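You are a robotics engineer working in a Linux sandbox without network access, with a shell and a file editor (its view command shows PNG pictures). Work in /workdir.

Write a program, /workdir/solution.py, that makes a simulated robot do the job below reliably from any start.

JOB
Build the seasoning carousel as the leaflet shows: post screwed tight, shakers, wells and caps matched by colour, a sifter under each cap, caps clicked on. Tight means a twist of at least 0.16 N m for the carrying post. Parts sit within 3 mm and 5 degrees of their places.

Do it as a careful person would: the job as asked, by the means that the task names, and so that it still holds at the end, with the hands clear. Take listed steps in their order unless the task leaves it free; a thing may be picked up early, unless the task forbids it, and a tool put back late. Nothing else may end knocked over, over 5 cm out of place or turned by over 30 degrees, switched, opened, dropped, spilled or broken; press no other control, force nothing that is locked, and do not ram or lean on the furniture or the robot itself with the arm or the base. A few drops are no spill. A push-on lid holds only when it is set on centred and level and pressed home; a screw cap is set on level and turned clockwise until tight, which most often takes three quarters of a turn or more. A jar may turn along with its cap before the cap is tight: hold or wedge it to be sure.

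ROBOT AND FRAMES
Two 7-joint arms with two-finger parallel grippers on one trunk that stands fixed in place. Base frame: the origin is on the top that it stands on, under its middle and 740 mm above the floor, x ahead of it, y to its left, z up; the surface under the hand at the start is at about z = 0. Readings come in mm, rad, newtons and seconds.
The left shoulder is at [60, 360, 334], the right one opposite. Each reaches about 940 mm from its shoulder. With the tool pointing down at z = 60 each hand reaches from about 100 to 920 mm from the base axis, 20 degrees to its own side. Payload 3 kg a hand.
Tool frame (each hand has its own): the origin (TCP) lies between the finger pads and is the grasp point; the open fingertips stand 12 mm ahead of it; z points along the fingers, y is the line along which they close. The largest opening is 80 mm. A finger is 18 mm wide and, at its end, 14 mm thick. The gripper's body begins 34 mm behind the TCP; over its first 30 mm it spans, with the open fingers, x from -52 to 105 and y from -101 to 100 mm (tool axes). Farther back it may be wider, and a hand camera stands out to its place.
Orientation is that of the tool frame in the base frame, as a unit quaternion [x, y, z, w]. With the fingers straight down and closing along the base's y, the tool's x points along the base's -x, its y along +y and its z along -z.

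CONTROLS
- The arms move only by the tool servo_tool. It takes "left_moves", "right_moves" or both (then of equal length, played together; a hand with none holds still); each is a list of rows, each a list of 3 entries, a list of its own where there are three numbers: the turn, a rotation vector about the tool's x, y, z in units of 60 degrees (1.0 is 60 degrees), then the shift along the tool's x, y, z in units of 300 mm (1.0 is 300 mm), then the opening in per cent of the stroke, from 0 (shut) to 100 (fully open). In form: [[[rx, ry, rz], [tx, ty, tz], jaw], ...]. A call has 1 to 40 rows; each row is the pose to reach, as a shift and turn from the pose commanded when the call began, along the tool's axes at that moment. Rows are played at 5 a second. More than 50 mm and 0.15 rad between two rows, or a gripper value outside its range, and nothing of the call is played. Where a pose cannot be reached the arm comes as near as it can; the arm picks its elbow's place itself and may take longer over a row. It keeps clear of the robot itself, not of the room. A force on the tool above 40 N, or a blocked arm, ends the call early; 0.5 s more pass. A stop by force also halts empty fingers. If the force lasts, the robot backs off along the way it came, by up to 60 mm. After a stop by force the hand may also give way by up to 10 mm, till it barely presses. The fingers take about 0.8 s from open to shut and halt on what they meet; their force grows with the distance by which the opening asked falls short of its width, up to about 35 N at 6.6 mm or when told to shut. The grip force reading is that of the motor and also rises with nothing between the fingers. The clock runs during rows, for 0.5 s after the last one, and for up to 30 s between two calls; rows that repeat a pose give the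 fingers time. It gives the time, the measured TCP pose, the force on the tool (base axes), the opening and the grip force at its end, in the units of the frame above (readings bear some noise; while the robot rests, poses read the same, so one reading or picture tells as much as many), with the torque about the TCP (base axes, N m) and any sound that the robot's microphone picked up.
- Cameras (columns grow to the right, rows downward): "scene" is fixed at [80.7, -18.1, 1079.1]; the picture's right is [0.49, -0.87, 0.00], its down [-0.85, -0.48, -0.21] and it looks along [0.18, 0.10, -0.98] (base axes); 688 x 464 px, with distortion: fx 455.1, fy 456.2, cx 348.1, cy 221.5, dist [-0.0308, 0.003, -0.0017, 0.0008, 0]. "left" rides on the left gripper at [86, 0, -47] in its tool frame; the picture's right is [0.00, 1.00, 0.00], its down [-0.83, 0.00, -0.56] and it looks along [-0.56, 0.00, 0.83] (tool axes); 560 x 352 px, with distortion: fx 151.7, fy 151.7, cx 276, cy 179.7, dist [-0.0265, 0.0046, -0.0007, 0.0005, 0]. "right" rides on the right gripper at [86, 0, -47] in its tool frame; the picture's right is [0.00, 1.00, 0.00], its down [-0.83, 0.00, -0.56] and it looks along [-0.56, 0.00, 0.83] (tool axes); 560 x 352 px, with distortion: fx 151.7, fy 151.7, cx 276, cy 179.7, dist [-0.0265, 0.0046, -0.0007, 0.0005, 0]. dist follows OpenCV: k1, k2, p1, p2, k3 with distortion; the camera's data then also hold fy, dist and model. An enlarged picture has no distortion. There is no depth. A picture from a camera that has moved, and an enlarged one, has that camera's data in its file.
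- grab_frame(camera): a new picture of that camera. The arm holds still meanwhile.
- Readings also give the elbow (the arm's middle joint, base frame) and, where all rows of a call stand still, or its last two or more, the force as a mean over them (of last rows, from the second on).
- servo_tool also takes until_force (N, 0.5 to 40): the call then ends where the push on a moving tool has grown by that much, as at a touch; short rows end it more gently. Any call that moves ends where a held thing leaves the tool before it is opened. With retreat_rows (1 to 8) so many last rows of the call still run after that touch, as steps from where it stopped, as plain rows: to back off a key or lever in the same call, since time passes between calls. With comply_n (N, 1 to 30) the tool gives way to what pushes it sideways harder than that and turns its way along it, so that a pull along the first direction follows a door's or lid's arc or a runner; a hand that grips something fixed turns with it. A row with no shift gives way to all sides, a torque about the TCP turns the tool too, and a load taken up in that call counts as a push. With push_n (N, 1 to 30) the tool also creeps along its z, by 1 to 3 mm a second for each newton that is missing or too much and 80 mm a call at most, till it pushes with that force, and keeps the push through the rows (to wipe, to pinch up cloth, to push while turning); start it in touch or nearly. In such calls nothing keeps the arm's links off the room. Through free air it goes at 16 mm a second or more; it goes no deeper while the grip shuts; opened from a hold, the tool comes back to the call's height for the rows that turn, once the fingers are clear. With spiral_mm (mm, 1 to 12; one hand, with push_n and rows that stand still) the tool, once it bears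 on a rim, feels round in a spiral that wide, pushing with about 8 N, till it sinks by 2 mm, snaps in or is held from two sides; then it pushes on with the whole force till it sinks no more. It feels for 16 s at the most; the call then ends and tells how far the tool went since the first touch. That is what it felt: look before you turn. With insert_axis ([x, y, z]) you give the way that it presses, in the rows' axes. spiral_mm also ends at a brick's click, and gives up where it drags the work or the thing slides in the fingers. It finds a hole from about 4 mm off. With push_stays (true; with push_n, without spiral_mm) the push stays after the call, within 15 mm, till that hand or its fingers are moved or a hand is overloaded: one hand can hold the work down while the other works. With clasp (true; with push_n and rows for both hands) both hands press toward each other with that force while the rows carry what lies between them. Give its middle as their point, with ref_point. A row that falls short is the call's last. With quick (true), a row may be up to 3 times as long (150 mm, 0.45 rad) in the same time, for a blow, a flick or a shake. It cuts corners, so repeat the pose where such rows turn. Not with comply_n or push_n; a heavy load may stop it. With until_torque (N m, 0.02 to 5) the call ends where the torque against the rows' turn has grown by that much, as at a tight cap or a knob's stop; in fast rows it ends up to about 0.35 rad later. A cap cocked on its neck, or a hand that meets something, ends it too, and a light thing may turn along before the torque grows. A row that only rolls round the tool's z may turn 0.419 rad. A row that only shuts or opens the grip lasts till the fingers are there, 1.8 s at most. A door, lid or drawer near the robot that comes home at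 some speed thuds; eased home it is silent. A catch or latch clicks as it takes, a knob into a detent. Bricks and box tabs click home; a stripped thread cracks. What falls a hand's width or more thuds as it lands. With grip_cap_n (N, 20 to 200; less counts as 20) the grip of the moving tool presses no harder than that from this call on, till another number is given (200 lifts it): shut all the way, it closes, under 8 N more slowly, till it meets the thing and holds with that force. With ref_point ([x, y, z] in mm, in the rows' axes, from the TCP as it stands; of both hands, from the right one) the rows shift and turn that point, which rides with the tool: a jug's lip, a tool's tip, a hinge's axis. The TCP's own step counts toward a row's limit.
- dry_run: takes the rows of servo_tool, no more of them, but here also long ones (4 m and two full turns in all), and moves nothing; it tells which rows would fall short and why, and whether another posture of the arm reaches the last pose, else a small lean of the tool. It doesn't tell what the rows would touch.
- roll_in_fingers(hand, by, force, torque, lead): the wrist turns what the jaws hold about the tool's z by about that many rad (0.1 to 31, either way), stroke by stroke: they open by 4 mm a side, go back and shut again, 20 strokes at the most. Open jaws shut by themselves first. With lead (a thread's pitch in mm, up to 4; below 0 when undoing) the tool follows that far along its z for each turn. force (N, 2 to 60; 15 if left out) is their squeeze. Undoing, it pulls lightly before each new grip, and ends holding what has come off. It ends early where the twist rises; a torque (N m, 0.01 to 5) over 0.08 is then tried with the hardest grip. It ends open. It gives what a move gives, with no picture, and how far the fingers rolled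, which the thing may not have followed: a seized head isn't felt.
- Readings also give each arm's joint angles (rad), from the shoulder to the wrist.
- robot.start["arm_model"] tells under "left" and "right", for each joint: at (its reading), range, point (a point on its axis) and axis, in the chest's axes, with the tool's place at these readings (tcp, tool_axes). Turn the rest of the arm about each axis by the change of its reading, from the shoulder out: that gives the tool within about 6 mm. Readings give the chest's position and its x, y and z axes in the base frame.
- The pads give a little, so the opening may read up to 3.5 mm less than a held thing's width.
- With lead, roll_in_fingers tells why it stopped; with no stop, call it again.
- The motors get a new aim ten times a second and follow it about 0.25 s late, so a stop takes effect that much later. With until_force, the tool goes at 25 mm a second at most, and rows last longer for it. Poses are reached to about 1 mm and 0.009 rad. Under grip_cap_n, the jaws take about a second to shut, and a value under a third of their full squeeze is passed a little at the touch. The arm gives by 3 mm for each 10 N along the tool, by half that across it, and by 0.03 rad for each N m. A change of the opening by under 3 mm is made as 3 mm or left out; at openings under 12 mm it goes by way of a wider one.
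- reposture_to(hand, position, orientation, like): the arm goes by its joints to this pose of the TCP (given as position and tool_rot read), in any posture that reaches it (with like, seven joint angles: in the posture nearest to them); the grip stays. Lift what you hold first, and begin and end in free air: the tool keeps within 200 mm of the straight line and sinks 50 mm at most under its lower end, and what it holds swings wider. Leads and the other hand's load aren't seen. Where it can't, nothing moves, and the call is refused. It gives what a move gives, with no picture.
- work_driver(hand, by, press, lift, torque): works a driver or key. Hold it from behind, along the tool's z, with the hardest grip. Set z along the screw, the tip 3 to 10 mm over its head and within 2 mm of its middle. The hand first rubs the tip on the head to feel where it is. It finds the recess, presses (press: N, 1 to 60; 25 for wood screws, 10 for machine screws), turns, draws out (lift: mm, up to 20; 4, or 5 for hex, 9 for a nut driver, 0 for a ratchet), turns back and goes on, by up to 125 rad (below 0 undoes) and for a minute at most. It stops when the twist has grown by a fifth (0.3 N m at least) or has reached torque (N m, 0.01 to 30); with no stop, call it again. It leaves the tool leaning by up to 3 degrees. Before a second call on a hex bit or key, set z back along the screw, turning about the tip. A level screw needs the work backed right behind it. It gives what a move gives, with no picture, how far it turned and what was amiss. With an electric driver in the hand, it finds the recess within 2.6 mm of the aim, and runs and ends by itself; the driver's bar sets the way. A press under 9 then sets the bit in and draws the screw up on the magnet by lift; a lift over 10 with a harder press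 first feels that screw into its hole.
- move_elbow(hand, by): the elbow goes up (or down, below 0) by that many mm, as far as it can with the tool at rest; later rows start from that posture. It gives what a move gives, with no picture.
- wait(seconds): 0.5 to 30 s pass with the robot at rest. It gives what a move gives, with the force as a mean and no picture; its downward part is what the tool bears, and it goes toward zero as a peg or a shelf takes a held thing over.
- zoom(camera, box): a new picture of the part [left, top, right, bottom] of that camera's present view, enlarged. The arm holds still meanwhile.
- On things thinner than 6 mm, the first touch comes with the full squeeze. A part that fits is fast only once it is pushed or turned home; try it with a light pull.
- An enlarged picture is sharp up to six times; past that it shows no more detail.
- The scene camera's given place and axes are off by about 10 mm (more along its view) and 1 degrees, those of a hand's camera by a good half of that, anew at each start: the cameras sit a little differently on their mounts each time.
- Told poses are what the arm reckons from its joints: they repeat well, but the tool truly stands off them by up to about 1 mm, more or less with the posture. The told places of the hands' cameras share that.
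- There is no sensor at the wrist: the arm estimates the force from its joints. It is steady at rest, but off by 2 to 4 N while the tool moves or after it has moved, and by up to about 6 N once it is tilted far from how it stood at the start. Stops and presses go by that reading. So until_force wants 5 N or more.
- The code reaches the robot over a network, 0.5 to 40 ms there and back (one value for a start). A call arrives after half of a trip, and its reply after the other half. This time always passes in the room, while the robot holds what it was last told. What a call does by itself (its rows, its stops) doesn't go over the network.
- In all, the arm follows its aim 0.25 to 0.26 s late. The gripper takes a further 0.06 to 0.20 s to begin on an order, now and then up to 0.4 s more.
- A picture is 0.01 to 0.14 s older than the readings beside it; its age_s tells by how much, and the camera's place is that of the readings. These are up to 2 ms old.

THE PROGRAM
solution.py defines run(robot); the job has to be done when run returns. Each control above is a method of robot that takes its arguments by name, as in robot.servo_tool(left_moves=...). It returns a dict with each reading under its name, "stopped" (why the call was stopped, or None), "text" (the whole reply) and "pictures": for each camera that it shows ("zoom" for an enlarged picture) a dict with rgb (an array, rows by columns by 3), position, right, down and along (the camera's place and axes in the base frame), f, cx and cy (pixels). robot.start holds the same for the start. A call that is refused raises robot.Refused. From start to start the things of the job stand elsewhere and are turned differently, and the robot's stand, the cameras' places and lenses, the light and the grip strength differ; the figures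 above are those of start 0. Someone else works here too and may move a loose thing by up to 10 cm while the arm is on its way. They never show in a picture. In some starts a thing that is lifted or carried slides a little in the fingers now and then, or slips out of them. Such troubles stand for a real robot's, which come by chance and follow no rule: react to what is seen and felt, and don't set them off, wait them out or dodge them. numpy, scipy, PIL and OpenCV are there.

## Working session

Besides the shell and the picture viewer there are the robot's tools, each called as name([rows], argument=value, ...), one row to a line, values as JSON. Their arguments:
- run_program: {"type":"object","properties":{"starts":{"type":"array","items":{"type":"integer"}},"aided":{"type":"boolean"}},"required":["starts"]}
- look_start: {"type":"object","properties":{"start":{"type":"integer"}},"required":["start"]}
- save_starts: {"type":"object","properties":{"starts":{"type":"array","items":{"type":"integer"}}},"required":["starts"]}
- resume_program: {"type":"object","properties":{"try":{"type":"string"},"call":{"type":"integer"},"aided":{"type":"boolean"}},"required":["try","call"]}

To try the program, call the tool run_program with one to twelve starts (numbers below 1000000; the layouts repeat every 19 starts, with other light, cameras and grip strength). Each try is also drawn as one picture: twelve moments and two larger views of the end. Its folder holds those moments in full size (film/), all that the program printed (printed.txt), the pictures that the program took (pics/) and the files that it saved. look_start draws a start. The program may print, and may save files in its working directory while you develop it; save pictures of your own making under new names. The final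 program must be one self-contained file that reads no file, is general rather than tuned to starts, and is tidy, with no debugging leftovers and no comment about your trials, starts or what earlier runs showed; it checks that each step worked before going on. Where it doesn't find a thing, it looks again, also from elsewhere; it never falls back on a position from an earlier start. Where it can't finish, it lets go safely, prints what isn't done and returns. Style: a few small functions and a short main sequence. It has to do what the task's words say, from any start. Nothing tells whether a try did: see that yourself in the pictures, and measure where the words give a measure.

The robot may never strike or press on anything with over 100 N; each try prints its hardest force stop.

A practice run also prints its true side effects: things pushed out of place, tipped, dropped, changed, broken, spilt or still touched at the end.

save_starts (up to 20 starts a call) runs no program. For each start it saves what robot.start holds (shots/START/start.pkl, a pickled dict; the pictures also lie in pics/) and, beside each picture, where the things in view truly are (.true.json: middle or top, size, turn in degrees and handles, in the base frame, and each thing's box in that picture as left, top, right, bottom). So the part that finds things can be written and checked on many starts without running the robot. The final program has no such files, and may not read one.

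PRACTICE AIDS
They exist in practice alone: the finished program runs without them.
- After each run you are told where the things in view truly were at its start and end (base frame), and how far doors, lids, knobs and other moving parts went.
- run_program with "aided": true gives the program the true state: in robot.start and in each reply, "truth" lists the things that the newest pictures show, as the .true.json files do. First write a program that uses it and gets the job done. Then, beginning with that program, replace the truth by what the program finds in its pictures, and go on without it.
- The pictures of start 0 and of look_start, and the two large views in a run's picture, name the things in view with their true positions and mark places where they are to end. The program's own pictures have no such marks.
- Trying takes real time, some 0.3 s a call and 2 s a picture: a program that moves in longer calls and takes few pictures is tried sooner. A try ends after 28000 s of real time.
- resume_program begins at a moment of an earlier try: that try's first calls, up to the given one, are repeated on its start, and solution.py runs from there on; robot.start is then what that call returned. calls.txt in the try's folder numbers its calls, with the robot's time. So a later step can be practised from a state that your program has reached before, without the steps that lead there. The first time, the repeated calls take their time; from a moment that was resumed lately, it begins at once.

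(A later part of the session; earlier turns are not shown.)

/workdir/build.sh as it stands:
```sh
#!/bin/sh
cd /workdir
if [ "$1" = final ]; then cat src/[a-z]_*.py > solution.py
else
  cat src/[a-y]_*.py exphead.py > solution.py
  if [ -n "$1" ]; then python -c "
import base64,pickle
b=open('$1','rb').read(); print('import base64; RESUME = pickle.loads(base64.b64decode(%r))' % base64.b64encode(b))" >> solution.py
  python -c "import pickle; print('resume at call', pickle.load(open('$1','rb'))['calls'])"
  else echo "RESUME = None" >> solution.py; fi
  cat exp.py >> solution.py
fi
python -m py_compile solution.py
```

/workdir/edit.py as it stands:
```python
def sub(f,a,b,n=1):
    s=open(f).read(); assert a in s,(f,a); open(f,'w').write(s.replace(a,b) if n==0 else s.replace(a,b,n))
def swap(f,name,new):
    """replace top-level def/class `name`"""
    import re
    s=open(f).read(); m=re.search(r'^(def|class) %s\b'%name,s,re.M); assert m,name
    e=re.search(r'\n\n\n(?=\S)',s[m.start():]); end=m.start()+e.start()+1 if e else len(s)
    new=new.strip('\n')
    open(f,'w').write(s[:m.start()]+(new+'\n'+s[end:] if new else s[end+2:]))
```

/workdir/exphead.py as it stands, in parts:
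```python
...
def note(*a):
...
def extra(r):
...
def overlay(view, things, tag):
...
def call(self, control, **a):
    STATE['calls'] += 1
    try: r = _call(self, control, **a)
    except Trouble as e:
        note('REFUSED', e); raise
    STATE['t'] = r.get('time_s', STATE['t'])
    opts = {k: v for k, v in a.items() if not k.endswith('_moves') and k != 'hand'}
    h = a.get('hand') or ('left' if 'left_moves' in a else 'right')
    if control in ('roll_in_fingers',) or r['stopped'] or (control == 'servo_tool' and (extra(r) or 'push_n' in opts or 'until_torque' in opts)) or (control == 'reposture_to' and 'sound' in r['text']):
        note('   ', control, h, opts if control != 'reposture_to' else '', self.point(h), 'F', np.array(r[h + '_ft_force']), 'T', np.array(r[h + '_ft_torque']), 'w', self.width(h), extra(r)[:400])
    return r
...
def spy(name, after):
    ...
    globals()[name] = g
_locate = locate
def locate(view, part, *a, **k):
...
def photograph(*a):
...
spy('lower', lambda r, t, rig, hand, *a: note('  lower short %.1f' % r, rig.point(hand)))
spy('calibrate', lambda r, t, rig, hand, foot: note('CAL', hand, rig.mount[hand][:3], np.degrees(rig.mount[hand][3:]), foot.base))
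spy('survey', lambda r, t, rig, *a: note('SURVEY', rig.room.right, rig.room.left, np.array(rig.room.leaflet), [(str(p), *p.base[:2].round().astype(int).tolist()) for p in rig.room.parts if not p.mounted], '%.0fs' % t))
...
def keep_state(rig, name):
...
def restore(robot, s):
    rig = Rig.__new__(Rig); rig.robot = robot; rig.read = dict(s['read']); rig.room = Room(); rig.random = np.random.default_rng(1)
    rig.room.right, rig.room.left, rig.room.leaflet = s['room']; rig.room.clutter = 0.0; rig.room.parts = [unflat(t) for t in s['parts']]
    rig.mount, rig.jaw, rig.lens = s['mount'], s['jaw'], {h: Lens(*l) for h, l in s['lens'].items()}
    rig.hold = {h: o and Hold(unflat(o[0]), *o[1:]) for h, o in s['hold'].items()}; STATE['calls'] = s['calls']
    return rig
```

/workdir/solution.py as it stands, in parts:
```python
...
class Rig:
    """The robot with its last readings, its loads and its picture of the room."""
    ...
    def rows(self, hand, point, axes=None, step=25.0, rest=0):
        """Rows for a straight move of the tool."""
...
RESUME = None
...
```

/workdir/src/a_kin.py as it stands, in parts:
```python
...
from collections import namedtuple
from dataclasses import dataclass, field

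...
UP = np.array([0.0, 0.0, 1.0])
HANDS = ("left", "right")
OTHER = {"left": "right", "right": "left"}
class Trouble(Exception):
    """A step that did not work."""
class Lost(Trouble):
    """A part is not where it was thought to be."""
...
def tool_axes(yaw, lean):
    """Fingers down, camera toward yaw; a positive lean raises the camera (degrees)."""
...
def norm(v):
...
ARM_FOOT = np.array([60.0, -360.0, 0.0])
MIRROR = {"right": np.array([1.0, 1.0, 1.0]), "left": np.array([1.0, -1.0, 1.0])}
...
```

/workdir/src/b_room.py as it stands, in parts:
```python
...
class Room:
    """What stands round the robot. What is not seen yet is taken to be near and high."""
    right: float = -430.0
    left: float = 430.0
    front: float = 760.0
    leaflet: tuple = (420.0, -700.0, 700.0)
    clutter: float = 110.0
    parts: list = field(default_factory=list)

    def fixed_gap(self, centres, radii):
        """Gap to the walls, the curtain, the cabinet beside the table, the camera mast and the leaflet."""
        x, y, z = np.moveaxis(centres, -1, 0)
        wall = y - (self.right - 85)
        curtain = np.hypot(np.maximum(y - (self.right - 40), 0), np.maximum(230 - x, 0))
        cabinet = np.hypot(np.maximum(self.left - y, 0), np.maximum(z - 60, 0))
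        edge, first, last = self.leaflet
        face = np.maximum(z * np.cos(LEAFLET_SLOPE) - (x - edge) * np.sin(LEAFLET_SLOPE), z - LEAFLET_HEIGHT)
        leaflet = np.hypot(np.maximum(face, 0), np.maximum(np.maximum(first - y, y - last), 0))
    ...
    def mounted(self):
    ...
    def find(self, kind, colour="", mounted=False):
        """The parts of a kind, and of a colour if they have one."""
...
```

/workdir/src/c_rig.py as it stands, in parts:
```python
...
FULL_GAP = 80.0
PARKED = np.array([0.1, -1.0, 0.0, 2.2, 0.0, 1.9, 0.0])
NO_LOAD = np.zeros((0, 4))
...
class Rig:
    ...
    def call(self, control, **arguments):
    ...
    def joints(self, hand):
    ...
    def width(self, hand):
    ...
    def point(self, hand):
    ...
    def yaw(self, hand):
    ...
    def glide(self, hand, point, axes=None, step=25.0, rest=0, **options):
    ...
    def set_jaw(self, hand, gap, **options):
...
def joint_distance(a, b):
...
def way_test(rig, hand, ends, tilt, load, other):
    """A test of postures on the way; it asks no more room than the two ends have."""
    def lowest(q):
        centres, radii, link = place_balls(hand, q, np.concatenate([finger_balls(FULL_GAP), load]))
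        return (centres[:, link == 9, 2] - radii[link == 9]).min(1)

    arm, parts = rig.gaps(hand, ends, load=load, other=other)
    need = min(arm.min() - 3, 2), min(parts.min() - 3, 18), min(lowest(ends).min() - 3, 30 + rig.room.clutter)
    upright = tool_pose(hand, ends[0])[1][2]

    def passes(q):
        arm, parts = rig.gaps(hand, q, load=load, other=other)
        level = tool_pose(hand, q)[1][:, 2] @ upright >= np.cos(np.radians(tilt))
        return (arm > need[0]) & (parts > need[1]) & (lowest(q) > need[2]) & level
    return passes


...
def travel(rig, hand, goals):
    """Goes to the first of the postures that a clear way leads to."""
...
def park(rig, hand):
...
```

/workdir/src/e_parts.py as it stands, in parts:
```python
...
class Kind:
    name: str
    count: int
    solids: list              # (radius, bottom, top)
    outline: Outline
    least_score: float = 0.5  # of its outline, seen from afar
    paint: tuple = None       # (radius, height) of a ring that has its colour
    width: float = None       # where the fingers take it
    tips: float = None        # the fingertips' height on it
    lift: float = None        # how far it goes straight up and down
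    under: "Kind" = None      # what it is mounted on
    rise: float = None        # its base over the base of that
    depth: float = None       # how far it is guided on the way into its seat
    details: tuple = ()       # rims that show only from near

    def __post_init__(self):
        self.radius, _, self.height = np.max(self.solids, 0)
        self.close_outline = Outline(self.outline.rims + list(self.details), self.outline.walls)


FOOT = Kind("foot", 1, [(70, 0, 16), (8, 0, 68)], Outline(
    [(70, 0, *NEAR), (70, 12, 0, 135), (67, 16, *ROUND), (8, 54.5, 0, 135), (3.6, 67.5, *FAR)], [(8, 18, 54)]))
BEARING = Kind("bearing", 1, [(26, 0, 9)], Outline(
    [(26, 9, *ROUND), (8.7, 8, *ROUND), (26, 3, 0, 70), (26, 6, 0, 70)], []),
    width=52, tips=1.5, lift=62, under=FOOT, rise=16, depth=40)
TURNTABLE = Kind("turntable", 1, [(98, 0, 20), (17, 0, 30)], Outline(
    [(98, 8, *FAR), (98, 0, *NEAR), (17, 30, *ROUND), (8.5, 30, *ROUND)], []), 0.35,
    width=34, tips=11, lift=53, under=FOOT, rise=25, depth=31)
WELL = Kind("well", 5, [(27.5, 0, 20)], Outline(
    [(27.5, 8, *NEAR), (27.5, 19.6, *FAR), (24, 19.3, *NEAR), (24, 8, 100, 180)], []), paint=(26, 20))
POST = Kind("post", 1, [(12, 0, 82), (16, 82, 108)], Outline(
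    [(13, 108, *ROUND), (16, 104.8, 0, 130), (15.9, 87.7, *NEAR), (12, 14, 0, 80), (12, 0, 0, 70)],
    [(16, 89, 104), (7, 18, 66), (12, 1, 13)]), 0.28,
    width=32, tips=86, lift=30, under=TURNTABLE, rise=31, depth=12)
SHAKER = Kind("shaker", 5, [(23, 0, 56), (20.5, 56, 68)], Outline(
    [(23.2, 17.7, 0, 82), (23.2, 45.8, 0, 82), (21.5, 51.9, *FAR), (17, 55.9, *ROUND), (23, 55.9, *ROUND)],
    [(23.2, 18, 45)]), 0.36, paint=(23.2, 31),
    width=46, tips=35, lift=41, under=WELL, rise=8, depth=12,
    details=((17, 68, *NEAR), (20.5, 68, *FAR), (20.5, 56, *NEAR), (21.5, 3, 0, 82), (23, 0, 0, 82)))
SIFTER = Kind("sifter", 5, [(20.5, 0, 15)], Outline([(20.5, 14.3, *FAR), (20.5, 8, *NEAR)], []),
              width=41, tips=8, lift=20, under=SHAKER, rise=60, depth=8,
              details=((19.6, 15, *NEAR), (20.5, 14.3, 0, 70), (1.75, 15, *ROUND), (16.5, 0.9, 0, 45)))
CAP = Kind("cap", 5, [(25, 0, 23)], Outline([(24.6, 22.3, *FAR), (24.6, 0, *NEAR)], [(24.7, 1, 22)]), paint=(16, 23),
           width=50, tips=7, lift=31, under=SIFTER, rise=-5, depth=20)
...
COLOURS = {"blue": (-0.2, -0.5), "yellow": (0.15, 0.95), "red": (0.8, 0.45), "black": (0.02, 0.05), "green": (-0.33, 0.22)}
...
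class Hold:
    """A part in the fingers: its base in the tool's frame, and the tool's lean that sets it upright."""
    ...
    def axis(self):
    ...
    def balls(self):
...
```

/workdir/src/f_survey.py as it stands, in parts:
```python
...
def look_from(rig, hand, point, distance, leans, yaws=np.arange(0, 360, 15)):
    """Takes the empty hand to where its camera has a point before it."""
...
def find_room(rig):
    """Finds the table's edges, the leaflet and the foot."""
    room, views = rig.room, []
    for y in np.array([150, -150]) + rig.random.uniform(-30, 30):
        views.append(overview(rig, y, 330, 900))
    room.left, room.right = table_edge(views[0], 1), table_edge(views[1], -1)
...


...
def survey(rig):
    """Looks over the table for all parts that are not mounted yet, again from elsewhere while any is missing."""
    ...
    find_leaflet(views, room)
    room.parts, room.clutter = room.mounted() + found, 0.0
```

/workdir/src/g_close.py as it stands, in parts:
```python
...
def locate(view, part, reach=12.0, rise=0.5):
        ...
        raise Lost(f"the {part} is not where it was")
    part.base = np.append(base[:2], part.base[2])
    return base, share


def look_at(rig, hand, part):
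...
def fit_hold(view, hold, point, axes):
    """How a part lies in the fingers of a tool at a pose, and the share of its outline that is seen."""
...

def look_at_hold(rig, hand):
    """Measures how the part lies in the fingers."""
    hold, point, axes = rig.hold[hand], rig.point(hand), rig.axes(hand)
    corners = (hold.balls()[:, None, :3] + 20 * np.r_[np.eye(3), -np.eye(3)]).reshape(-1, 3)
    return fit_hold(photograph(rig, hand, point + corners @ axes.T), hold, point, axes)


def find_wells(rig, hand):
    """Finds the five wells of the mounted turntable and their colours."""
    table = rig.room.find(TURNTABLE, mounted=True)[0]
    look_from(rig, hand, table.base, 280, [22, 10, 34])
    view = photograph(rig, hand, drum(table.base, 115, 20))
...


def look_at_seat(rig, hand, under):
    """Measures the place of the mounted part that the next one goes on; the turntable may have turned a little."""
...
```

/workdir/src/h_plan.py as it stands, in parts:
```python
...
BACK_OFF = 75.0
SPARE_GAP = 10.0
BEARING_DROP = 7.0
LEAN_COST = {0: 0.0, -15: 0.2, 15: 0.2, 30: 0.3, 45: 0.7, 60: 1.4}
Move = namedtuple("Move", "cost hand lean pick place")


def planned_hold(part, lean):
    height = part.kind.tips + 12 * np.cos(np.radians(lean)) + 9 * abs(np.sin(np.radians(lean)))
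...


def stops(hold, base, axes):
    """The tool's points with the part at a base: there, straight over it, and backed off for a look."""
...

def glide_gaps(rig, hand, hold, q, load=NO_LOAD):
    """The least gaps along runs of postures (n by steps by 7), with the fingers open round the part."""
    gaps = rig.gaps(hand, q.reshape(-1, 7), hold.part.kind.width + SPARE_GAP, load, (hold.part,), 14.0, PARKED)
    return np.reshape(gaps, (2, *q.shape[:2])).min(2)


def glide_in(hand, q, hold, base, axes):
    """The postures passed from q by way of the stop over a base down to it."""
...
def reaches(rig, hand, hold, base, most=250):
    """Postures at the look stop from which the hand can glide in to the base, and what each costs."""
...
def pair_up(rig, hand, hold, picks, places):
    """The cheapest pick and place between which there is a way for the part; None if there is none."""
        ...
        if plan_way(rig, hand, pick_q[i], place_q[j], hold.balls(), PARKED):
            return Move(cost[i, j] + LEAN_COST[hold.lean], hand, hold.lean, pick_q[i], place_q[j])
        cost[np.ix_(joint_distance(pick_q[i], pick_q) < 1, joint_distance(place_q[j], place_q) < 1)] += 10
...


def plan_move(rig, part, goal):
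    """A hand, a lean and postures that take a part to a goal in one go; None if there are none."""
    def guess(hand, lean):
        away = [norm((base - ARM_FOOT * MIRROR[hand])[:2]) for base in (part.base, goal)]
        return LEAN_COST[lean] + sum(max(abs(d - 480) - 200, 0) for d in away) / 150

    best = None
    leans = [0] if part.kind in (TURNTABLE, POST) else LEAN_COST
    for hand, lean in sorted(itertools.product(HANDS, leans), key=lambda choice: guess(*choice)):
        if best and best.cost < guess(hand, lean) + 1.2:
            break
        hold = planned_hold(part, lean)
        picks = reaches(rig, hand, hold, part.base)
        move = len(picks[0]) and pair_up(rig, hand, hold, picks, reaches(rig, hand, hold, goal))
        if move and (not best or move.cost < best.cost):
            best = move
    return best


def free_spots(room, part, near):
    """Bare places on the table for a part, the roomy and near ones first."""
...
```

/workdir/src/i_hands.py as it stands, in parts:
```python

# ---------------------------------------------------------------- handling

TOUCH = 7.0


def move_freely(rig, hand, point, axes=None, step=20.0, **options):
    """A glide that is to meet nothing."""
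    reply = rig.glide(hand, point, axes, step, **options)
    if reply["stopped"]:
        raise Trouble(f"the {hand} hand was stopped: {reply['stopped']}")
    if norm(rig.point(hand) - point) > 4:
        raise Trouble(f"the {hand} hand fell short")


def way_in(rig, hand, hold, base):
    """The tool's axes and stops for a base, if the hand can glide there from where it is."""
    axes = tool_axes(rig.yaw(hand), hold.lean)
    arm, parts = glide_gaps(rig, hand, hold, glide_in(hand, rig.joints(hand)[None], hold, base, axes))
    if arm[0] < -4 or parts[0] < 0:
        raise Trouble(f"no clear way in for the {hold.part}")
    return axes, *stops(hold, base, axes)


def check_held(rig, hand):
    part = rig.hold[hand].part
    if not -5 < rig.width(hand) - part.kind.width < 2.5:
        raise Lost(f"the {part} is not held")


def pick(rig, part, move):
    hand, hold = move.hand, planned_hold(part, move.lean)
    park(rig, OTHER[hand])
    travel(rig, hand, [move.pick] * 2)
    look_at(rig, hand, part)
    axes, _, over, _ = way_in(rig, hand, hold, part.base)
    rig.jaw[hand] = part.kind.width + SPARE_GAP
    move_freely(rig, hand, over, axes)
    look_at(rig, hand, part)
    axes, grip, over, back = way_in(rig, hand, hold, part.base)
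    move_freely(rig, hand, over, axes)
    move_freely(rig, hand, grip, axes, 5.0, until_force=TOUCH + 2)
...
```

View /workdir/tmp/m.png

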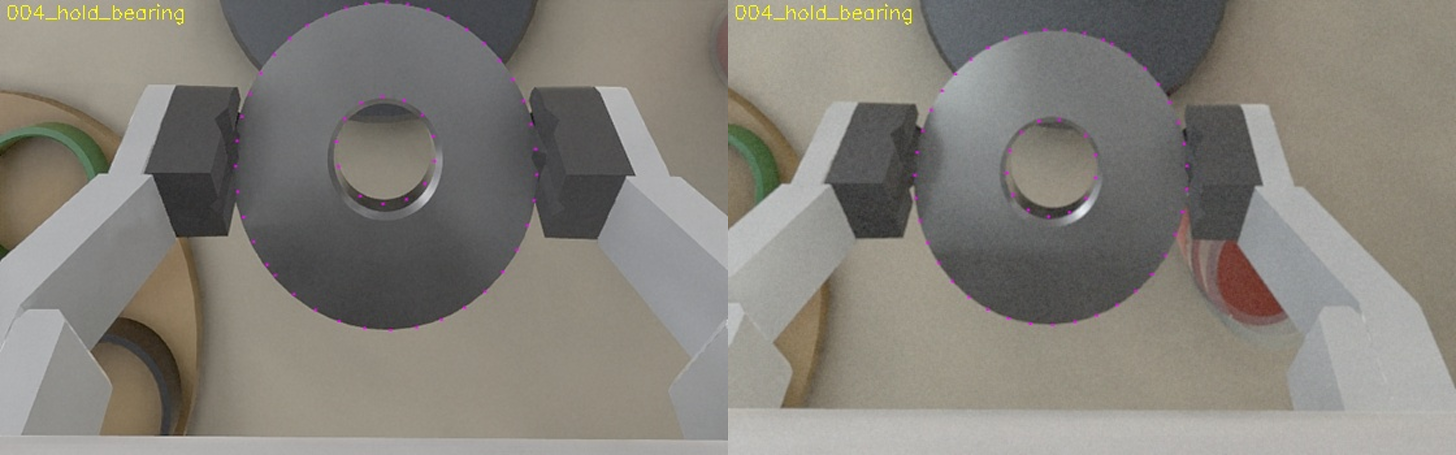

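```bash
cd /workdir && python - <<'E'
from edit import *
f='src/e_parts.py'
sub(f,"    details: tuple = ()       # rims that show only from near\n","    drop: float = 0.0         # how far over its seat it is let go\n    details: tuple = ()       # rims that show only from near\n")
sub(f,"under=FOOT, rise=16, depth=40)","under=FOOT, rise=16, depth=33, drop=7)")
f='src/b_room.py'
sub(f,"    parts: list = field(default_factory=list)\n","    parts: list = field(default_factory=list)\n    surveyed: bool = False\n")
sub('src/f_survey.py',"room.parts, room.clutter = room.mounted() + found, 0.0","room.parts, room.clutter, room.surveyed = room.mounted() + found, 0.0, len(found) == sum(wanted.values())")
sub('src/f_survey.py',"    room, views = rig.room, []\n    wanted =","    room, views = rig.room, []\n    room.clutter = Room.clutter\n    wanted =")
sub('src/c_rig.py',"min(lowest(ends).min() - 3, 30 + rig.room.clutter)","min(lowest(ends).min() - 3, max(80, 30 + rig.room.clutter))")
f='src/h_plan.py'
sub(f,"BEARING_DROP = 7.0\n","")
sub(f,'''LEAN_COST = {0: 0.0, -15: 0.2, 15: 0.2, 30: 0.3, 45: 0.7, 60: 1.4}
Move = namedtuple("Move", "cost hand lean pick place")
''','''LEAN_COST = {0: 0.0, -15: 0.2, 15: 0.2, 30: 0.3, 45: 0.7, 60: 1.4}
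Move = namedtuple("Move", "cost hand hold pick place")
''')
swap(f,'planned_hold','''
def planned_hold(part, lean, seat=True):
    """For a move on the table the fingers take a low part as far down as they can."""
    tips = part.kind.tips if seat or part.kind.height > 25 else 1.5
    height = tips + 12 * np.cos(np.radians(lean)) + 9 * abs(np.sin(np.radians(lean)))
    return Hold(part, -height * tool_axes(0, lean)[2], lean)


def hold_cost(hold):
    """Leaning fingers have only their corners on a low part."""
    covered = hold.part.kind.height + hold.base @ hold.axis() + 15
    return LEAN_COST[hold.lean] + 3 * (hold.lean > 30 and covered < 10)
''')
sub(f,'''def glide_gaps(rig, hand, hold, q, load=NO_LOAD):''','''def glide_gaps(rig, hand, hold, q, load=NO_LOAD, keep=14.0):''')
sub(f,"(hold.part,), 14.0, PARKED)","(hold.part,), keep, PARKED)")
sub(f,"return Move(cost[i, j] + LEAN_COST[hold.lean], hand, hold.lean, pick_q[i], place_q[j])","return Move(cost[i, j] + hold_cost(hold), hand, hold, pick_q[i], place_q[j])")
swap(f,'plan_move','''
def plan_move(rig, part, goal):
    """A hand, a hold and postures that take a part to a goal in one go; None if there are none."""
    def guess(hand, hold):
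        away = [norm((base - ARM_FOOT * MIRROR[hand])[:2]) for base in (part.base, goal)]
        return hold_cost(hold) + sum(max(abs(d - 480) - 200, 0) for d in away) / 150

    best = None
    holds = [planned_hold(part, lean, goal[2] > 0) for lean in ([0] if part.kind in (TURNTABLE, POST) else LEAN_COST)]
    for hand, hold in sorted(itertools.product(HANDS, holds), key=lambda choice: guess(*choice)):
        if best and best.cost < guess(hand, hold) + 1.2:
            break
        picks = reaches(rig, hand, hold, part.base)
        move = len(picks[0]) and pair_up(rig, hand, hold, picks, reaches(rig, hand, hold, goal))
        if move and (not best or move.cost < best.cost):
            best = move
    return best
''')
f='src/g_close.py'
swap(f,'look_at_hold','''
def look_at_hold(rig, hand):
    """Measures how the part lies in the fingers."""
    hold = rig.hold[hand]
    corners = (hold.balls()[:, None, :3] + 20 * np.r_[np.eye(3), -np.eye(3)]).reshape(-1, 3)
    view = photograph(rig, hand, rig.point(hand) + corners @ rig.axes(hand).T)
    seen, share = fit_hold(view, hold, rig.point(hand), rig.axes(hand))
    if share < 0.5 * hold.part.kind.least_score:
        raise Trouble(f"the {hold.part} lies askew in the fingers")
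    rig.hold[hand] = seen
''')
open('src/i_hands.py','w').write('''

# ---------------------------------------------------------------- handling

TOUCH, GUARD = 7.0, 12.0


def holds(rig, hand):
    return rig.hold[hand] is not None and -5 < rig.width(hand) - rig.hold[hand].part.kind.width < 2.5


def check_held(rig, hand):
    if rig.hold[hand] and not holds(rig, hand):
        raise Lost(f"the {rig.hold[hand].part} is not held")


def approach(rig, hand, point, axes):
    """A slow glide that is to meet nothing."""
    reply = rig.glide(hand, point, axes, 5.0, until_force=GUARD)
    check_held(rig, hand)
    if reply["stopped"]:
        raise Lost(f"the {hand} hand met something")
    if norm(rig.point(hand) - point) > 4:
        raise Trouble(f"the {hand} hand fell short")


@contextmanager
def close_work(rig, hand, postures):
    """Goes to a look stop; whatever happens then, the hand rises straight up and comes back there."""
    park(rig, OTHER[hand])
    travel(rig, hand, postures)
    check_held(rig, hand)
    stop, axes = rig.point(hand), rig.axes(hand)
    try:
        yield
    finally:
        for _ in range(3):
            rise = stop[2] + BACK_OFF * axes[2, 2] - rig.point(hand)[2]
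            if rise > 3:
                rig.glide(hand, rig.point(hand) + rise * UP, step=8.0)
        for _ in range(3):
            if norm(stop - rig.point(hand)) > 5:
                rig.glide(hand, stop, axes, 15.0)


def way_in(rig, hand, hold, base):
    """The tool's axes and its stops at and over a base, if the hand can glide there from where it is."""
    axes = tool_axes(rig.yaw(hand), hold.lean)
    run = glide_in(hand, rig.joints(hand)[None], hold, base, axes)
    arm, parts = glide_gaps(rig, hand, hold, run, keep=0.0)
    if arm[0] < -8 or parts[0] < -1:
        raise Trouble(f"no clear way in for the {hold.part}")
    return axes, *stops(hold, base, axes)[:2]


def pick(rig, move):
    hand, hold, part = move.hand, move.hold, move.hold.part
    with close_work(rig, hand, [move.pick] * 2):
        look_at(rig, hand, part)
        axes, _, over = way_in(rig, hand, hold, part.base)
        rig.jaw[hand] = part.kind.width + SPARE_GAP
        approach(rig, hand, over, axes)
        look_at(rig, hand, part)
        axes, grip, over = way_in(rig, hand, hold, part.base)
        if norm(over - rig.point(hand)) > 1.5:
            approach(rig, hand, over, axes)
        approach(rig, hand, grip, axes)
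        rig.set_jaw(hand, 0)
        rig.hold[hand] = hold
        if not holds(rig, hand):
            let_go(rig, hand)
            raise Lost(f"the fingers missed the {part}")
        rig.room.parts.remove(part)
    check_held(rig, hand)


def lower(rig, hand, base, beyond=4.0):
    """Takes the held part down to a base, and so far beyond, till it touches."""
    axes, grip, over = way_in(rig, hand, rig.hold[hand], base)
    approach(rig, hand, over, axes)
    rig.glide(hand, grip - beyond * UP, axes, 2.0, until_force=TOUCH)
    check_held(rig, hand)


def held_base(rig, hand):
    return rig.point(hand) + rig.axes(hand) @ rig.hold[hand].base


def has_arrived(rig, hand, base):
    """Whether the held part is down at a base, as a new picture shows it."""
    look_at_hold(rig, hand)
    return held_base(rig, hand)[2] < base[2] + 2.5


def let_go(rig, hand):
    """Opens the fingers; the part is taken to stay where it was held."""
    part = rig.hold[hand].part
    part.base = held_base(rig, hand)
    rig.set_jaw(hand, part.kind.width + SPARE_GAP)
    rig.hold[hand] = None
    if part not in rig.room.parts:
        rig.room.parts.append(part)


def feel_in(rig, hand):
    """Feels for the seat in a small spiral."""
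    down = (-rig.axes(hand)[2]).tolist()
    rig.glide(hand, rig.point(hand), rest=2, push_n=8, spiral_mm=3, insert_axis=down)
    check_held(rig, hand)


def slide_on(rig, hand, seat):
    drop = rig.hold[hand].part.kind.drop
    lower(rig, hand, seat, 0.0 if drop else 4.0)
    if not has_arrived(rig, hand, seat):
        feel_in(rig, hand)
        lower_on(rig, hand, seat, 0.0 if drop else 4.0)
        return has_arrived(rig, hand, seat)
    return True


def lower_on(rig, hand, seat, beyond):
    rig.glide(hand, rig.point(hand) + (seat[2] - beyond - held_base(rig, hand)[2]) * UP, step=2.0, until_force=TOUCH)


def screw_on(rig, hand, seat):
    lower(rig, hand, seat)
    for _ in range(4):
        reply = rig.call("roll_in_fingers", hand=hand, by=31, force=20, torque=0.3, lead=1.25)
        if "torque asked" in reply["text"]:
            return True
    return False


def click_on(rig, hand, seat):
    lower(rig, hand, seat)
    rig.glide(hand, rig.point(hand) - 14 * UP, None, 1.5, until_force=30)
    return True


def seat_of(room, kind, colour):
    """The mounted part that a kind goes on, and the base at which it is let go there."""
    under = room.find(kind.under, colour, mounted=True)[0]
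    return under, under.base + (kind.rise + kind.drop) * UP


def mount(rig, move, colour):
    """Picks a part up and puts it in its seat."""
    hand, part = move.hand, move.hold.part
    kind, fasten = part.kind, {POST: screw_on, CAP: click_on}.get(part.kind, slide_on)
    under = seat_of(rig.room, kind, colour)[0]
    pick(rig, move)
    for _ in range(3):
        with close_work(rig, hand, [move.place] * 2):
            if kind is not TURNTABLE:
                look_at_seat(rig, hand, under)
            look_at_hold(rig, hand)
            if fasten(rig, hand, seat_of(rig.room, kind, colour)[1]):
                let_go(rig, hand)
                break
    else:
        raise Trouble(f"the {part} does not go into its seat")
    part.base = seat = under.base + kind.rise * UP
    seen = look_at(rig, hand, part)
    if np.abs(seen - seat).max() > 2.5:
        part.base = seen
        raise Trouble(f"the {part} does not sit in its seat")
    part.colour, part.mounted = colour, True


def put_down(rig, hand, spot, postures):
    """Sets the held part down at a spot on the table."""
    part = rig.hold[hand].part
    with close_work(rig, hand, postures):
        with suppress(Trouble):
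            look_at_hold(rig, hand)
        lower(rig, hand, spot, 6.0)
        let_go(rig, hand)
    part.base = part.base * [1, 1, 0]
    look_at(rig, hand, part)


def set_aside(rig, part, near):
    for spot in free_spots(rig.room, part, near):
        move = plan_move(rig, part, spot)
        if move:
            pick(rig, move)
            return put_down(rig, move.hand, spot, [move.place] * 2)
    raise Trouble(f"the {part} is out of reach")


def free_hand(rig, hand):
    """Sets down what a hand still holds, and opens it."""
    if holds(rig, hand):
        hold = rig.hold[hand]
        for spot in free_spots(rig.room, hold.part, rig.point(hand) * [1, 1, 0]):
            q, cost = reaches(rig, hand, hold, spot)
            if len(q):
                put_down(rig, hand, spot, q[np.argsort(cost + joint_distance(rig.joints(hand), q))][:20:4])
                break
        else:
            raise Trouble(f"there is no place to set the {hold.part} down")
    rig.hold[hand] = None
    if rig.jaw[hand] < FULL_GAP:
        rig.set_jaw(hand, FULL_GAP)


def fit_part(rig, kind, colour):
    room = rig.room
    if kind is SHAKER and not room.find(WELL, mounted=True):
        find_wells(rig)
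    seat = seat_of(room, kind, colour)[1]
    if kind is TURNTABLE:
        for part in [part for part in room.parts if not part.mounted and part.kind is not TURNTABLE]:
            if norm((part.base - seat)[:2]) < kind.radius + part.kind.radius + 12:
                set_aside(rig, part, part.base)
    if not room.find(kind, colour):
        raise Lost(f"no {kind.name} was found")
    part = min(room.find(kind, colour), key=lambda part: norm(part.base - seat))
    move = plan_move(rig, part, seat)
    if not move or move.cost > 4.5:
        set_aside(rig, part, (part.base + seat) / 2 * [1, 1, 0])
        move = plan_move(rig, part, seat)
    if not move:
        raise Trouble(f"the {part} cannot be brought to its seat")
    mount(rig, move, colour)


def persist(rig, action, *arguments, attempts=8):
    """Does an action; after a trouble it frees the hands, looks over the table if a part went astray, and tries again."""
    for attempt in range(attempts):
        try:
            for hand in HANDS if attempt else ():
                free_hand(rig, hand)
            if not rig.room.surveyed:
                survey(rig)
            return action(rig, *arguments)
        except Trouble as trouble:
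            rig.room.surveyed &= not isinstance(trouble, Lost)
            if attempt == attempts - 1:
                raise


STEPS = [(BEARING, ""), (TURNTABLE, ""), (POST, "")] + list(itertools.product((SHAKER, SIFTER, CAP), COLOURS))
''')
sub('src/a_kin.py',"from dataclasses","from contextlib import contextmanager, suppress\nfrom dataclasses")
f='src/g_close.py'
sub(f,"    part.base = np.append(base[:2], part.base[2])\n    return base, share","    part.base = np.append(base[:2], part.base[2])\n    return base")
sub(f,'''def find_wells(rig, hand):''','''def find_wells(rig):''')
sub(f,'''    look_from(rig, hand, table.base, 280''','''    hand = "left" if table.base[1] < 0 else "right"\n    look_from(rig, hand, table.base, 300''')
E
cat src/g_close.py | sed -n 1,30p
```

```text
# ---------------------------------------------------------------- looking closely

def locate(view, part, reach=12.0, rise=0.5):
    """Puts a part's base where the picture shows it, near where it was thought to be."""
    outline = part.kind.close_outline
    bases = around(part.base, reach, 1.5)
    bases = around(bases[outline_score(view, outline, bases, slack=1.2).argmax()], 2, 0.5)
    base = bases[outline_score(view, outline, bases, slack=0.4).argmax()]
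    base, share = fit_outlines(lambda place: [(view, outline, place, UP)], base, [3, 3, rise], (1.2, 0.8, 0.6))
    if share < 0.5 * part.kind.least_score:
        raise Lost(f"the {part} is not where it was")
    part.base = np.append(base[:2], part.base[2])
    return base


def look_at(rig, hand, part):
    view = photograph(rig, hand, drum(part.base, part.kind.radius + 20, part.kind.height))
    return locate(view, part)


def fit_hold(view, hold, point, axes):
    """How a part lies in the fingers of a tool at a pose, and the share of its outline that is seen."""
    outline, middle = hold.part.kind.close_outline, hold.part.kind.tips + 8

    def bases(pivots, lean):
        return pivots - middle * tool_axes(0, lean)[2]

    def placed(pivots, lean):
```

```bash
cd /workdir && python - <<'E'
from edit import *
f='src/i_hands.py'
swap(f,'screw_on','''
def screw_on(rig, hand, seat):
    """Screws the post down tight; if it does not get there, it is unscrewed and held again."""
    lower(rig, hand, seat)
    rig.jaw[hand] = POST.width + SPARE_GAP
    for _ in range(3):
        if "torque asked" in rig.call("roll_in_fingers", hand=hand, by=31, force=20, torque=0.3, lead=1.25)["text"]:
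            if has_arrived(rig, hand, seat):
                return True
            break
    rig.call("roll_in_fingers", hand=hand, by=-31, force=40, lead=-1.25)
    rig.set_jaw(hand, 0)
    return False
''')
swap(f,'fit_part','''
def next_move(rig, kind, colour):
    """Clears the way for a part, brings it within one hand's reach and plans its move to the seat."""
    room = rig.room
    if kind is SHAKER and not room.find(WELL, mounted=True):
        find_wells(rig)
    seat = seat_of(room, kind, colour)[1]
    if kind is TURNTABLE:
        for part in [part for part in room.parts if not part.mounted and part.kind is not TURNTABLE]:
            if norm((part.base - seat)[:2]) < kind.radius + part.kind.radius + 12:
                set_aside(rig, part, part.base)
    if not room.find(kind, colour):
        raise Lost(f"no {kind.name} was found")
    part = min(room.find(kind, colour), key=lambda part: norm(part.base - seat))
    move = plan_move(rig, part, seat)
    if not move or move.cost > 4.5:
        set_aside(rig, part, (part.base + seat) / 2 * [1, 1, 0])
        move = plan_move(rig, part, seat)
    if not move:
        raise Trouble(f"the {part} cannot be brought to its seat")
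    return move


def fit_part(rig, kind, colour):
    """One try at a step of the leaflet; a part that has gone astray calls for a new look over the table."""
    try:
        for hand in HANDS:
            free_hand(rig, hand)
        if not rig.room.surveyed:
            survey(rig)
        mount(rig, next_move(rig, kind, colour), colour)
    except Lost:
        rig.room.surveyed = False
        raise
''')
swap(f,'persist','''
def persist(attempts, action, *arguments):
    for _ in range(attempts - 1):
        with suppress(Trouble):
            return action(*arguments)
    return action(*arguments)
''')
sub('src/f_survey.py',"0.0, len(found) == sum(wanted.values())","0.0, True")
f='exphead.py'
s=open(f).read()
i=s.index('_locate = locate'); j=s.index("spy('calibrate'")
s=s[:i]+'''_fit = fit_outlines
def fit_outlines(*a, **k):
    r = _fit(*a, **k); STATE['q'] = r[1]; return r
_locate = locate
def locate(view, part, *a, **k):
    was = part.base.copy()
    try: r = _locate(view, part, *a, **k)
    except Trouble as e:
        note('!! locate', part, was, 'q %.2f' % STATE['q'], '#%d' % overlay(view, [(part.kind.close_outline, was, UP)], 'LOST ' + str(part))); raise
    note(' loc', part, r.round(1), 'd', (r - was).round(1), 'q %.2f' % STATE['q'], '#%d' % overlay(view, [(part.kind.close_outline, r, UP)], str(part))); return r
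_fit_hold = fit_hold
def fit_hold(view, h0, point, axes):
    h, q = _fit_hold(view, h0, point, axes)
    n = overlay(view, [(h.part.kind.close_outline, point + axes @ h.base, axes @ h.axis())], 'hold ' + str(h.part))
    note(' hold', h.part, np.r_[h.base - h0.base, h.lean - h0.lean].round(1), 'at', (point + axes @ h.base).round(1), 'q %.2f' % q, '#%d' % n); return h, q
spy('plan_move', lambda r, t, rig, part, goal: note('PLAN', part, part.base.round(), '->', goal.round(), r and '%s %d cost %.1f' % (r.hand, r.hold.lean, r.cost), '%.1fs' % t))
spy('lower', lambda r, t, rig, hand, base, *a: note(' lower', (held_base(rig, hand) - base).round(1), 'w', rig.width(hand)))
spy('fit_part', lambda *a: None)
spy('find_room', lambda *a: None)
'''+s[j:]
s=s.replace("rig.room.clutter = 0.0;","rig.room.clutter = 0.0; rig.room.surveyed = True;")
s=s.replace("or r['stopped'] or (control == 'servo_tool' and (extra(r) or","or (r['stopped'] and opts.get('until_force') != TOUCH) or (control == 'servo_tool' and (extra(r) and not r['stopped'] or 'sound' in r['text'] or")
open(f,'w').write(s)
E
cat > exp.py <<'E'
def click_on(rig, hand, seat):
    lower(rig, hand, seat)
    look_at_hold(rig, hand)
    p = rig.point(hand)
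    for k in range(16):
        r = rig.call('servo_tool', **{hand + '_moves': rig.rows(hand, rig.point(hand) - 1.5 * UP, rest=3)})
        note('push', k, rig.point(hand) - p, np.array(r[hand + '_ft_force']), rig.width(hand), extra(r))
        if r[hand + '_ft_force'][2] > 30 or r['stopped']: break
    look_at_hold(rig, hand)
    return True
def run(robot):
    rig = restore(robot, RESUME) if RESUME else Rig(robot)
    try:
        if not RESUME:
            persist(3, find_room, rig)
            for hand in ('right', 'left'): persist(3, calibrate, rig, hand, rig.room.parts[0])
        for k, (kind, colour) in enumerate(STEPS[:14]):
            if rig.room.find(kind, colour, mounted=True): continue
            keep_state(rig, 'state%02d' % k); note('STEP', k, kind.name, colour)
            persist(1 if kind is CAP else 3, fit_part, rig, kind, colour)
        keep_state(rig, 'state%02d' % (k + 1))
    except Exception:
        note(traceback.format_exc()[-500:]); print('failed'); keep_state(rig, 'failed')
E
./build.sh; python -m pyflakes solution.py 2>/dev/null | head
```

```text
(no output)
```

run_program(starts=[1,2,3,4])

```text
start 1: the program ran to its end; ended at 1136 s after 608 calls; force stops 0; side effects: none; picture: runs/020_start1/film.png
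truly, at the start (base frame, mm): thrust bearing middle [301.0, -636.0, 5.0], turned -70.0 degrees; turntable middle [380.0, -425.0, 15.0], turned -70.0 degrees; salt shaker middle [406.0, 31.0, 34.0], turned -76.0 degrees; sifter middle [300.0, -86.0, 8.0], turned -66.0 degrees; sugar shaker middle [361.0, 238.0, 34.0], turned -125.0 degrees; sifter middle [178.0, -30.0, 8.0], turned -106.0 degrees; chilli shaker middle [402.0, -73.0, 34.0], turned -110.0 degrees; sifter middle [133.0, 64.0, 8.0], turned -81.0 degrees; pepper shaker middle [286.0, 82.0, 34.0], turned -97.0 degrees; sifter middle [287.0, 151.0, 8.0], turned -94.0 degrees; cumin shaker middle [328.0, 8.0, 34.0], turned -117.0 degrees; sifter middle [152.0, 190.0, 8.0], turned -68.0 degrees; carrying post middle [372.0, -633.0, 54.0], turned -79.0 degrees; shaker cap middle [157.0, -567.0, 11.0], turned -90.0 degrees; shaker cap middle [181.0, -323.0, 11.0], turned -111.0 degrees; shaker cap middle [211.0, -417.0, 11.0], turned -114.0 degrees
truly, at the end (base frame, mm): turntable middle [301.0, -209.0, 40.0], turned -58.0 degrees; salt shaker middle [244.0, -245.0, 67.0], turned -140.0 degrees; sifter middle [367.0, -214.0, 101.0], turned 25.0 degrees; sugar shaker middle [317.0, -273.0, 67.0], turned -126.0 degrees; chilli shaker middle [367.0, -214.0, 67.0], turned -80.0 degrees; sifter middle [317.0, -273.0, 101.0], turned -49.0 degrees; pepper shaker middle [326.0, -148.0, 67.0], turned 48.0 degrees; sifter middle [326.0, -148.0, 101.0], turned -32.0 degrees; cumin shaker middle [250.0, -166.0, 67.0], turned -129.0 degrees; sifter middle [250.0, -166.0, 101.0], turned 24.0 degrees; carrying post middle [300.0, -210.0, 110.0], turned -132.0 degrees; shaker cap middle [244.0, -245.0, 101.0],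 turned 98.0 degrees; shaker cap middle [181.0, -323.0, 11.0], turned -111.0 degrees; shaker cap middle [211.0, -417.0, 11.0], turned -114.0 degrees; shaker cap middle [130.0, -643.0, 11.0], turned -63.0 degrees; shaker cap middle [113.0, -461.0, 11.0], turned -101.0 degrees
failed

start 2: the program ran to its end; ended at 1176 s after 596 calls; force stops 0; side effects: none; picture: runs/020_start2/film.png
truly, at the start (base frame, mm): thrust bearing middle [334.0, -642.0, 5.0], turned -118.0 degrees; turntable middle [414.0, -427.0, 15.0], turned -72.0 degrees; salt shaker middle [421.0, 18.0, 34.0], turned -83.0 degrees; sifter middle [174.0, -93.0, 8.0], turned -81.0 degrees; sugar shaker middle [298.0, 237.0, 34.0], turned -62.0 degrees; sifter middle [215.0, -27.0, 8.0], turned -62.0 degrees; chilli shaker middle [411.0, -159.0, 34.0], turned -86.0 degrees; sifter middle [290.0, -62.0, 8.0], turned -94.0 degrees; pepper shaker middle [401.0, 117.0, 34.0], turned -76.0 degrees; sifter middle [226.0, 71.0, 8.0], turned -66.0 degrees; cumin shaker middle [340.0, 35.0, 34.0], turned -112.0 degrees; sifter middle [110.0, 213.0, 8.0], turned -63.0 degrees; carrying post middle [431.0, -642.0, 54.0], turned -120.0 degrees; shaker cap middle [141.0, -593.0, 11.0], turned -104.0 degrees; shaker cap middle [134.0, -230.0, 11.0], turned -82.0 degrees; shaker cap middle [198.0, -384.0, 11.0], turned -128.0 degrees
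truly, at the end (base frame, mm): turntable middle [296.0, -211.0, 40.0], turned -25.0 degrees; salt shaker middle [269.0, -271.0, 67.0], turned -116.0 degrees; sifter middle [268.0, -269.0, 106.0], turned -90.0 degrees; sugar shaker middle [345.0, -257.0, 67.0], turned -3.0 degrees; sifter middle [354.0, -179.0, 101.0], turned 2.0 degrees; chilli shaker middle [355.0, -179.0, 67.0], turned -82.0 degrees; sifter middle [344.0, -257.0, 101.0], turned -110.0 degrees; pepper shaker middle [284.0, -146.0, 67.0], turned -110.0 degrees; sifter middle [284.0, -146.0, 101.0], turned 8.0 degrees; cumin shaker middle [231.0, -203.0, 67.0], turned -102.0 degrees; sifter middle [110.0, 213.0, 8.0], turned -63.0 degrees; carrying post middle [297.0, -211.0, 110.0], turned -99.0 degrees; shaker cap middle [141.0, -593.0, 11.0], turned -104.0 degrees; shaker cap middle [134.0, -230.0, 11.0], turned -82.0 degrees; shaker cap middle [198.0, -384.0, 11.0], turned -128.0 degrees; shaker cap middle [220.0, -703.0, 11.0], turned -58.0 degrees
failed

start 3: the program ran to its end; ended at 526 s after 275 calls; force stops 0; side effects: none; picture: runs/020_start3/film.png
truly, at the start (base frame, mm): thrust bearing middle [304.0, -222.0, 5.0], turned -112.0 degrees; turntable middle [453.0, -34.0, 15.0], turned -83.0 degrees; salt shaker middle [414.0, 453.0, 34.0], turned -78.0 degrees; sifter middle [167.0, 267.0, 8.0], turned -118.0 degrees; sugar shaker middle [402.0, 667.0, 34.0], turned -61.0 degrees; sifter middle [212.0, 342.0, 8.0], turned -105.0 degrees; chilli shaker middle [370.0, 318.0, 34.0], turned -130.0 degrees; sifter middle [187.0, 464.0, 8.0], turned -100.0 degrees; pepper shaker middle [447.0, 530.0, 34.0], turned -124.0 degrees; sifter middle [133.0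, 557.0, 8.0], turned -73.0 degrees; cumin shaker middle [291.0, 446.0, 34.0], turned -97.0 degrees; sifter middle [270.0, 556.0, 8.0], turned -86.0 degrees; carrying post middle [291.0, -80.0, 54.0], turned -72.0 degrees; shaker cap middle [178.0, -171.0, 11.0], turned -105.0 degrees; shaker cap middle [132.0, 192.0, 11.0], turned -66.0 degrees; shaker cap middle [258.0, 36.0, 11.0], turned -87.0 degrees
truly, at the end (base frame, mm): turntable middle [300.0, 190.0, 40.0], turned -46.0 degrees; salt shaker middle [304.0, -14.0, 23.0], turned -82.0 degrees; sifter middle [167.0, 267.0, 8.0], turned -118.0 degrees; sugar shaker middle [402.0, 667.0, 34.0], turned -61.0 degrees; sifter middle [212.0, 342.0, 8.0], turned -105.0 degrees; chilli shaker middle [370.0, 318.0, 34.0], turned -130.0 degrees; sifter middle [187.0, 464.0, 8.0], turned -100.0 degrees; pepper shaker middle [447.0, 530.0, 34.0], turned -124.0 degrees; sifter middle [133.0, 557.0, 8.0], turned -73.0 degrees; cumin shaker middle [291.0, 446.0, 34.0], turned -97.0 degrees; sifter middle [270.0, 556.0, 8.0], turned -86.0 degrees; carrying post middle [299.0, 189.0, 110.0], turned -16.0 degrees; shaker cap middle [178.0, -171.0, 11.0], turned -105.0 degrees; shaker cap middle [132.0, 192.0, 11.0], turned -66.0 degrees; shaker cap middle [258.0, 36.0, 11.0], turned -87.0 degrees; shaker cap middle [208.0, -247.0, 11.0], turned -89.0 degrees
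failed

start 4: the program ran to its end; ended at 210 s after 139 calls; force stops 0; side effects: sc bearing is still touched; picture: runs/020_start4/film.png
truly, at the start (base frame, mm): thrust bearing middle [309.0, -220.0, 5.0], turned -103.0 degrees; turntable middle [380.0, -25.0, 15.0], turned -70.0 degrees; salt shaker middle [351.0, 462.0, 34.0], turned -91.0 degrees; sifter middle [158.0, 218.0, 8.0], turned -106.0 degrees; sugar shaker middle [386.0, 543.0, 34.0], turned -100.0 degrees; sifter middle [206.0, 398.0, 8.0], turned -102.0 degrees; chilli shaker middle [354.0, 312.0, 34.0], turned -67.0 degrees; sifter middle [222.0, 470.0, 8.0], turned -102.0 degrees; pepper shaker middle [308.0, 579.0, 34.0], turned -102.0 degrees; sifter middle [108.0, 475.0, 8.0], turned -58.0 degrees; cumin shaker middle [366.0, 390.0, 34.0], turned -98.0 degrees; sifter middle [190.0, 589.0, 8.0], turned -63.0 degrees; carrying post middle [496.0, -189.0, 54.0], turned -122.0 degrees; shaker cap middle [139.0, -124.0, 11.0], turned -80.0 degrees; shaker cap middle [178.0, 126.0, 11.0], turned -97.0 degrees; shaker cap middle [105.0, 64.0, 11.0], turned -84.0 degrees
truly, at the end (base frame, mm): thrust bearing middle [332.0, 172.0, 155.0], turned -164.0 degrees; turntable middle [380.0, -25.0, 15.0], turned -70.0 degrees; salt shaker middle [351.0, 462.0, 34.0], turned -91.0 degrees; sifter middle [158.0, 218.0, 8.0], turned -106.0 degrees; sugar shaker middle [386.0, 543.0, 34.0], turned -100.0 degrees; sifter middle [206.0, 398.0, 8.0], turned -102.0 degrees; chilli shaker middle [354.0, 312.0, 34.0], turned -67.0 degrees; sifter middle [222.0, 470.0, 8.0], turned -102.0 degrees; pepper shaker middle [308.0, 579.0, 34.0], turned -102.0 degrees; sifter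 middle [108.0, 475.0, 8.0], turned -58.0 degrees; cumin shaker middle [366.0, 390.0, 34.0], turned -98.0 degrees; sifter middle [190.0, 589.0, 8.0], turned -63.0 degrees; carrying post middle [496.0, -189.0, 54.0], turned -122.0 degrees; shaker cap middle [139.0, -124.0, 11.0], turned -80.0 degrees; shaker cap middle [178.0, 126.0, 11.0], turned -97.0 degrees; shaker cap middle [105.0, 64.0, 11.0], turned -84.0 degrees
failed
```

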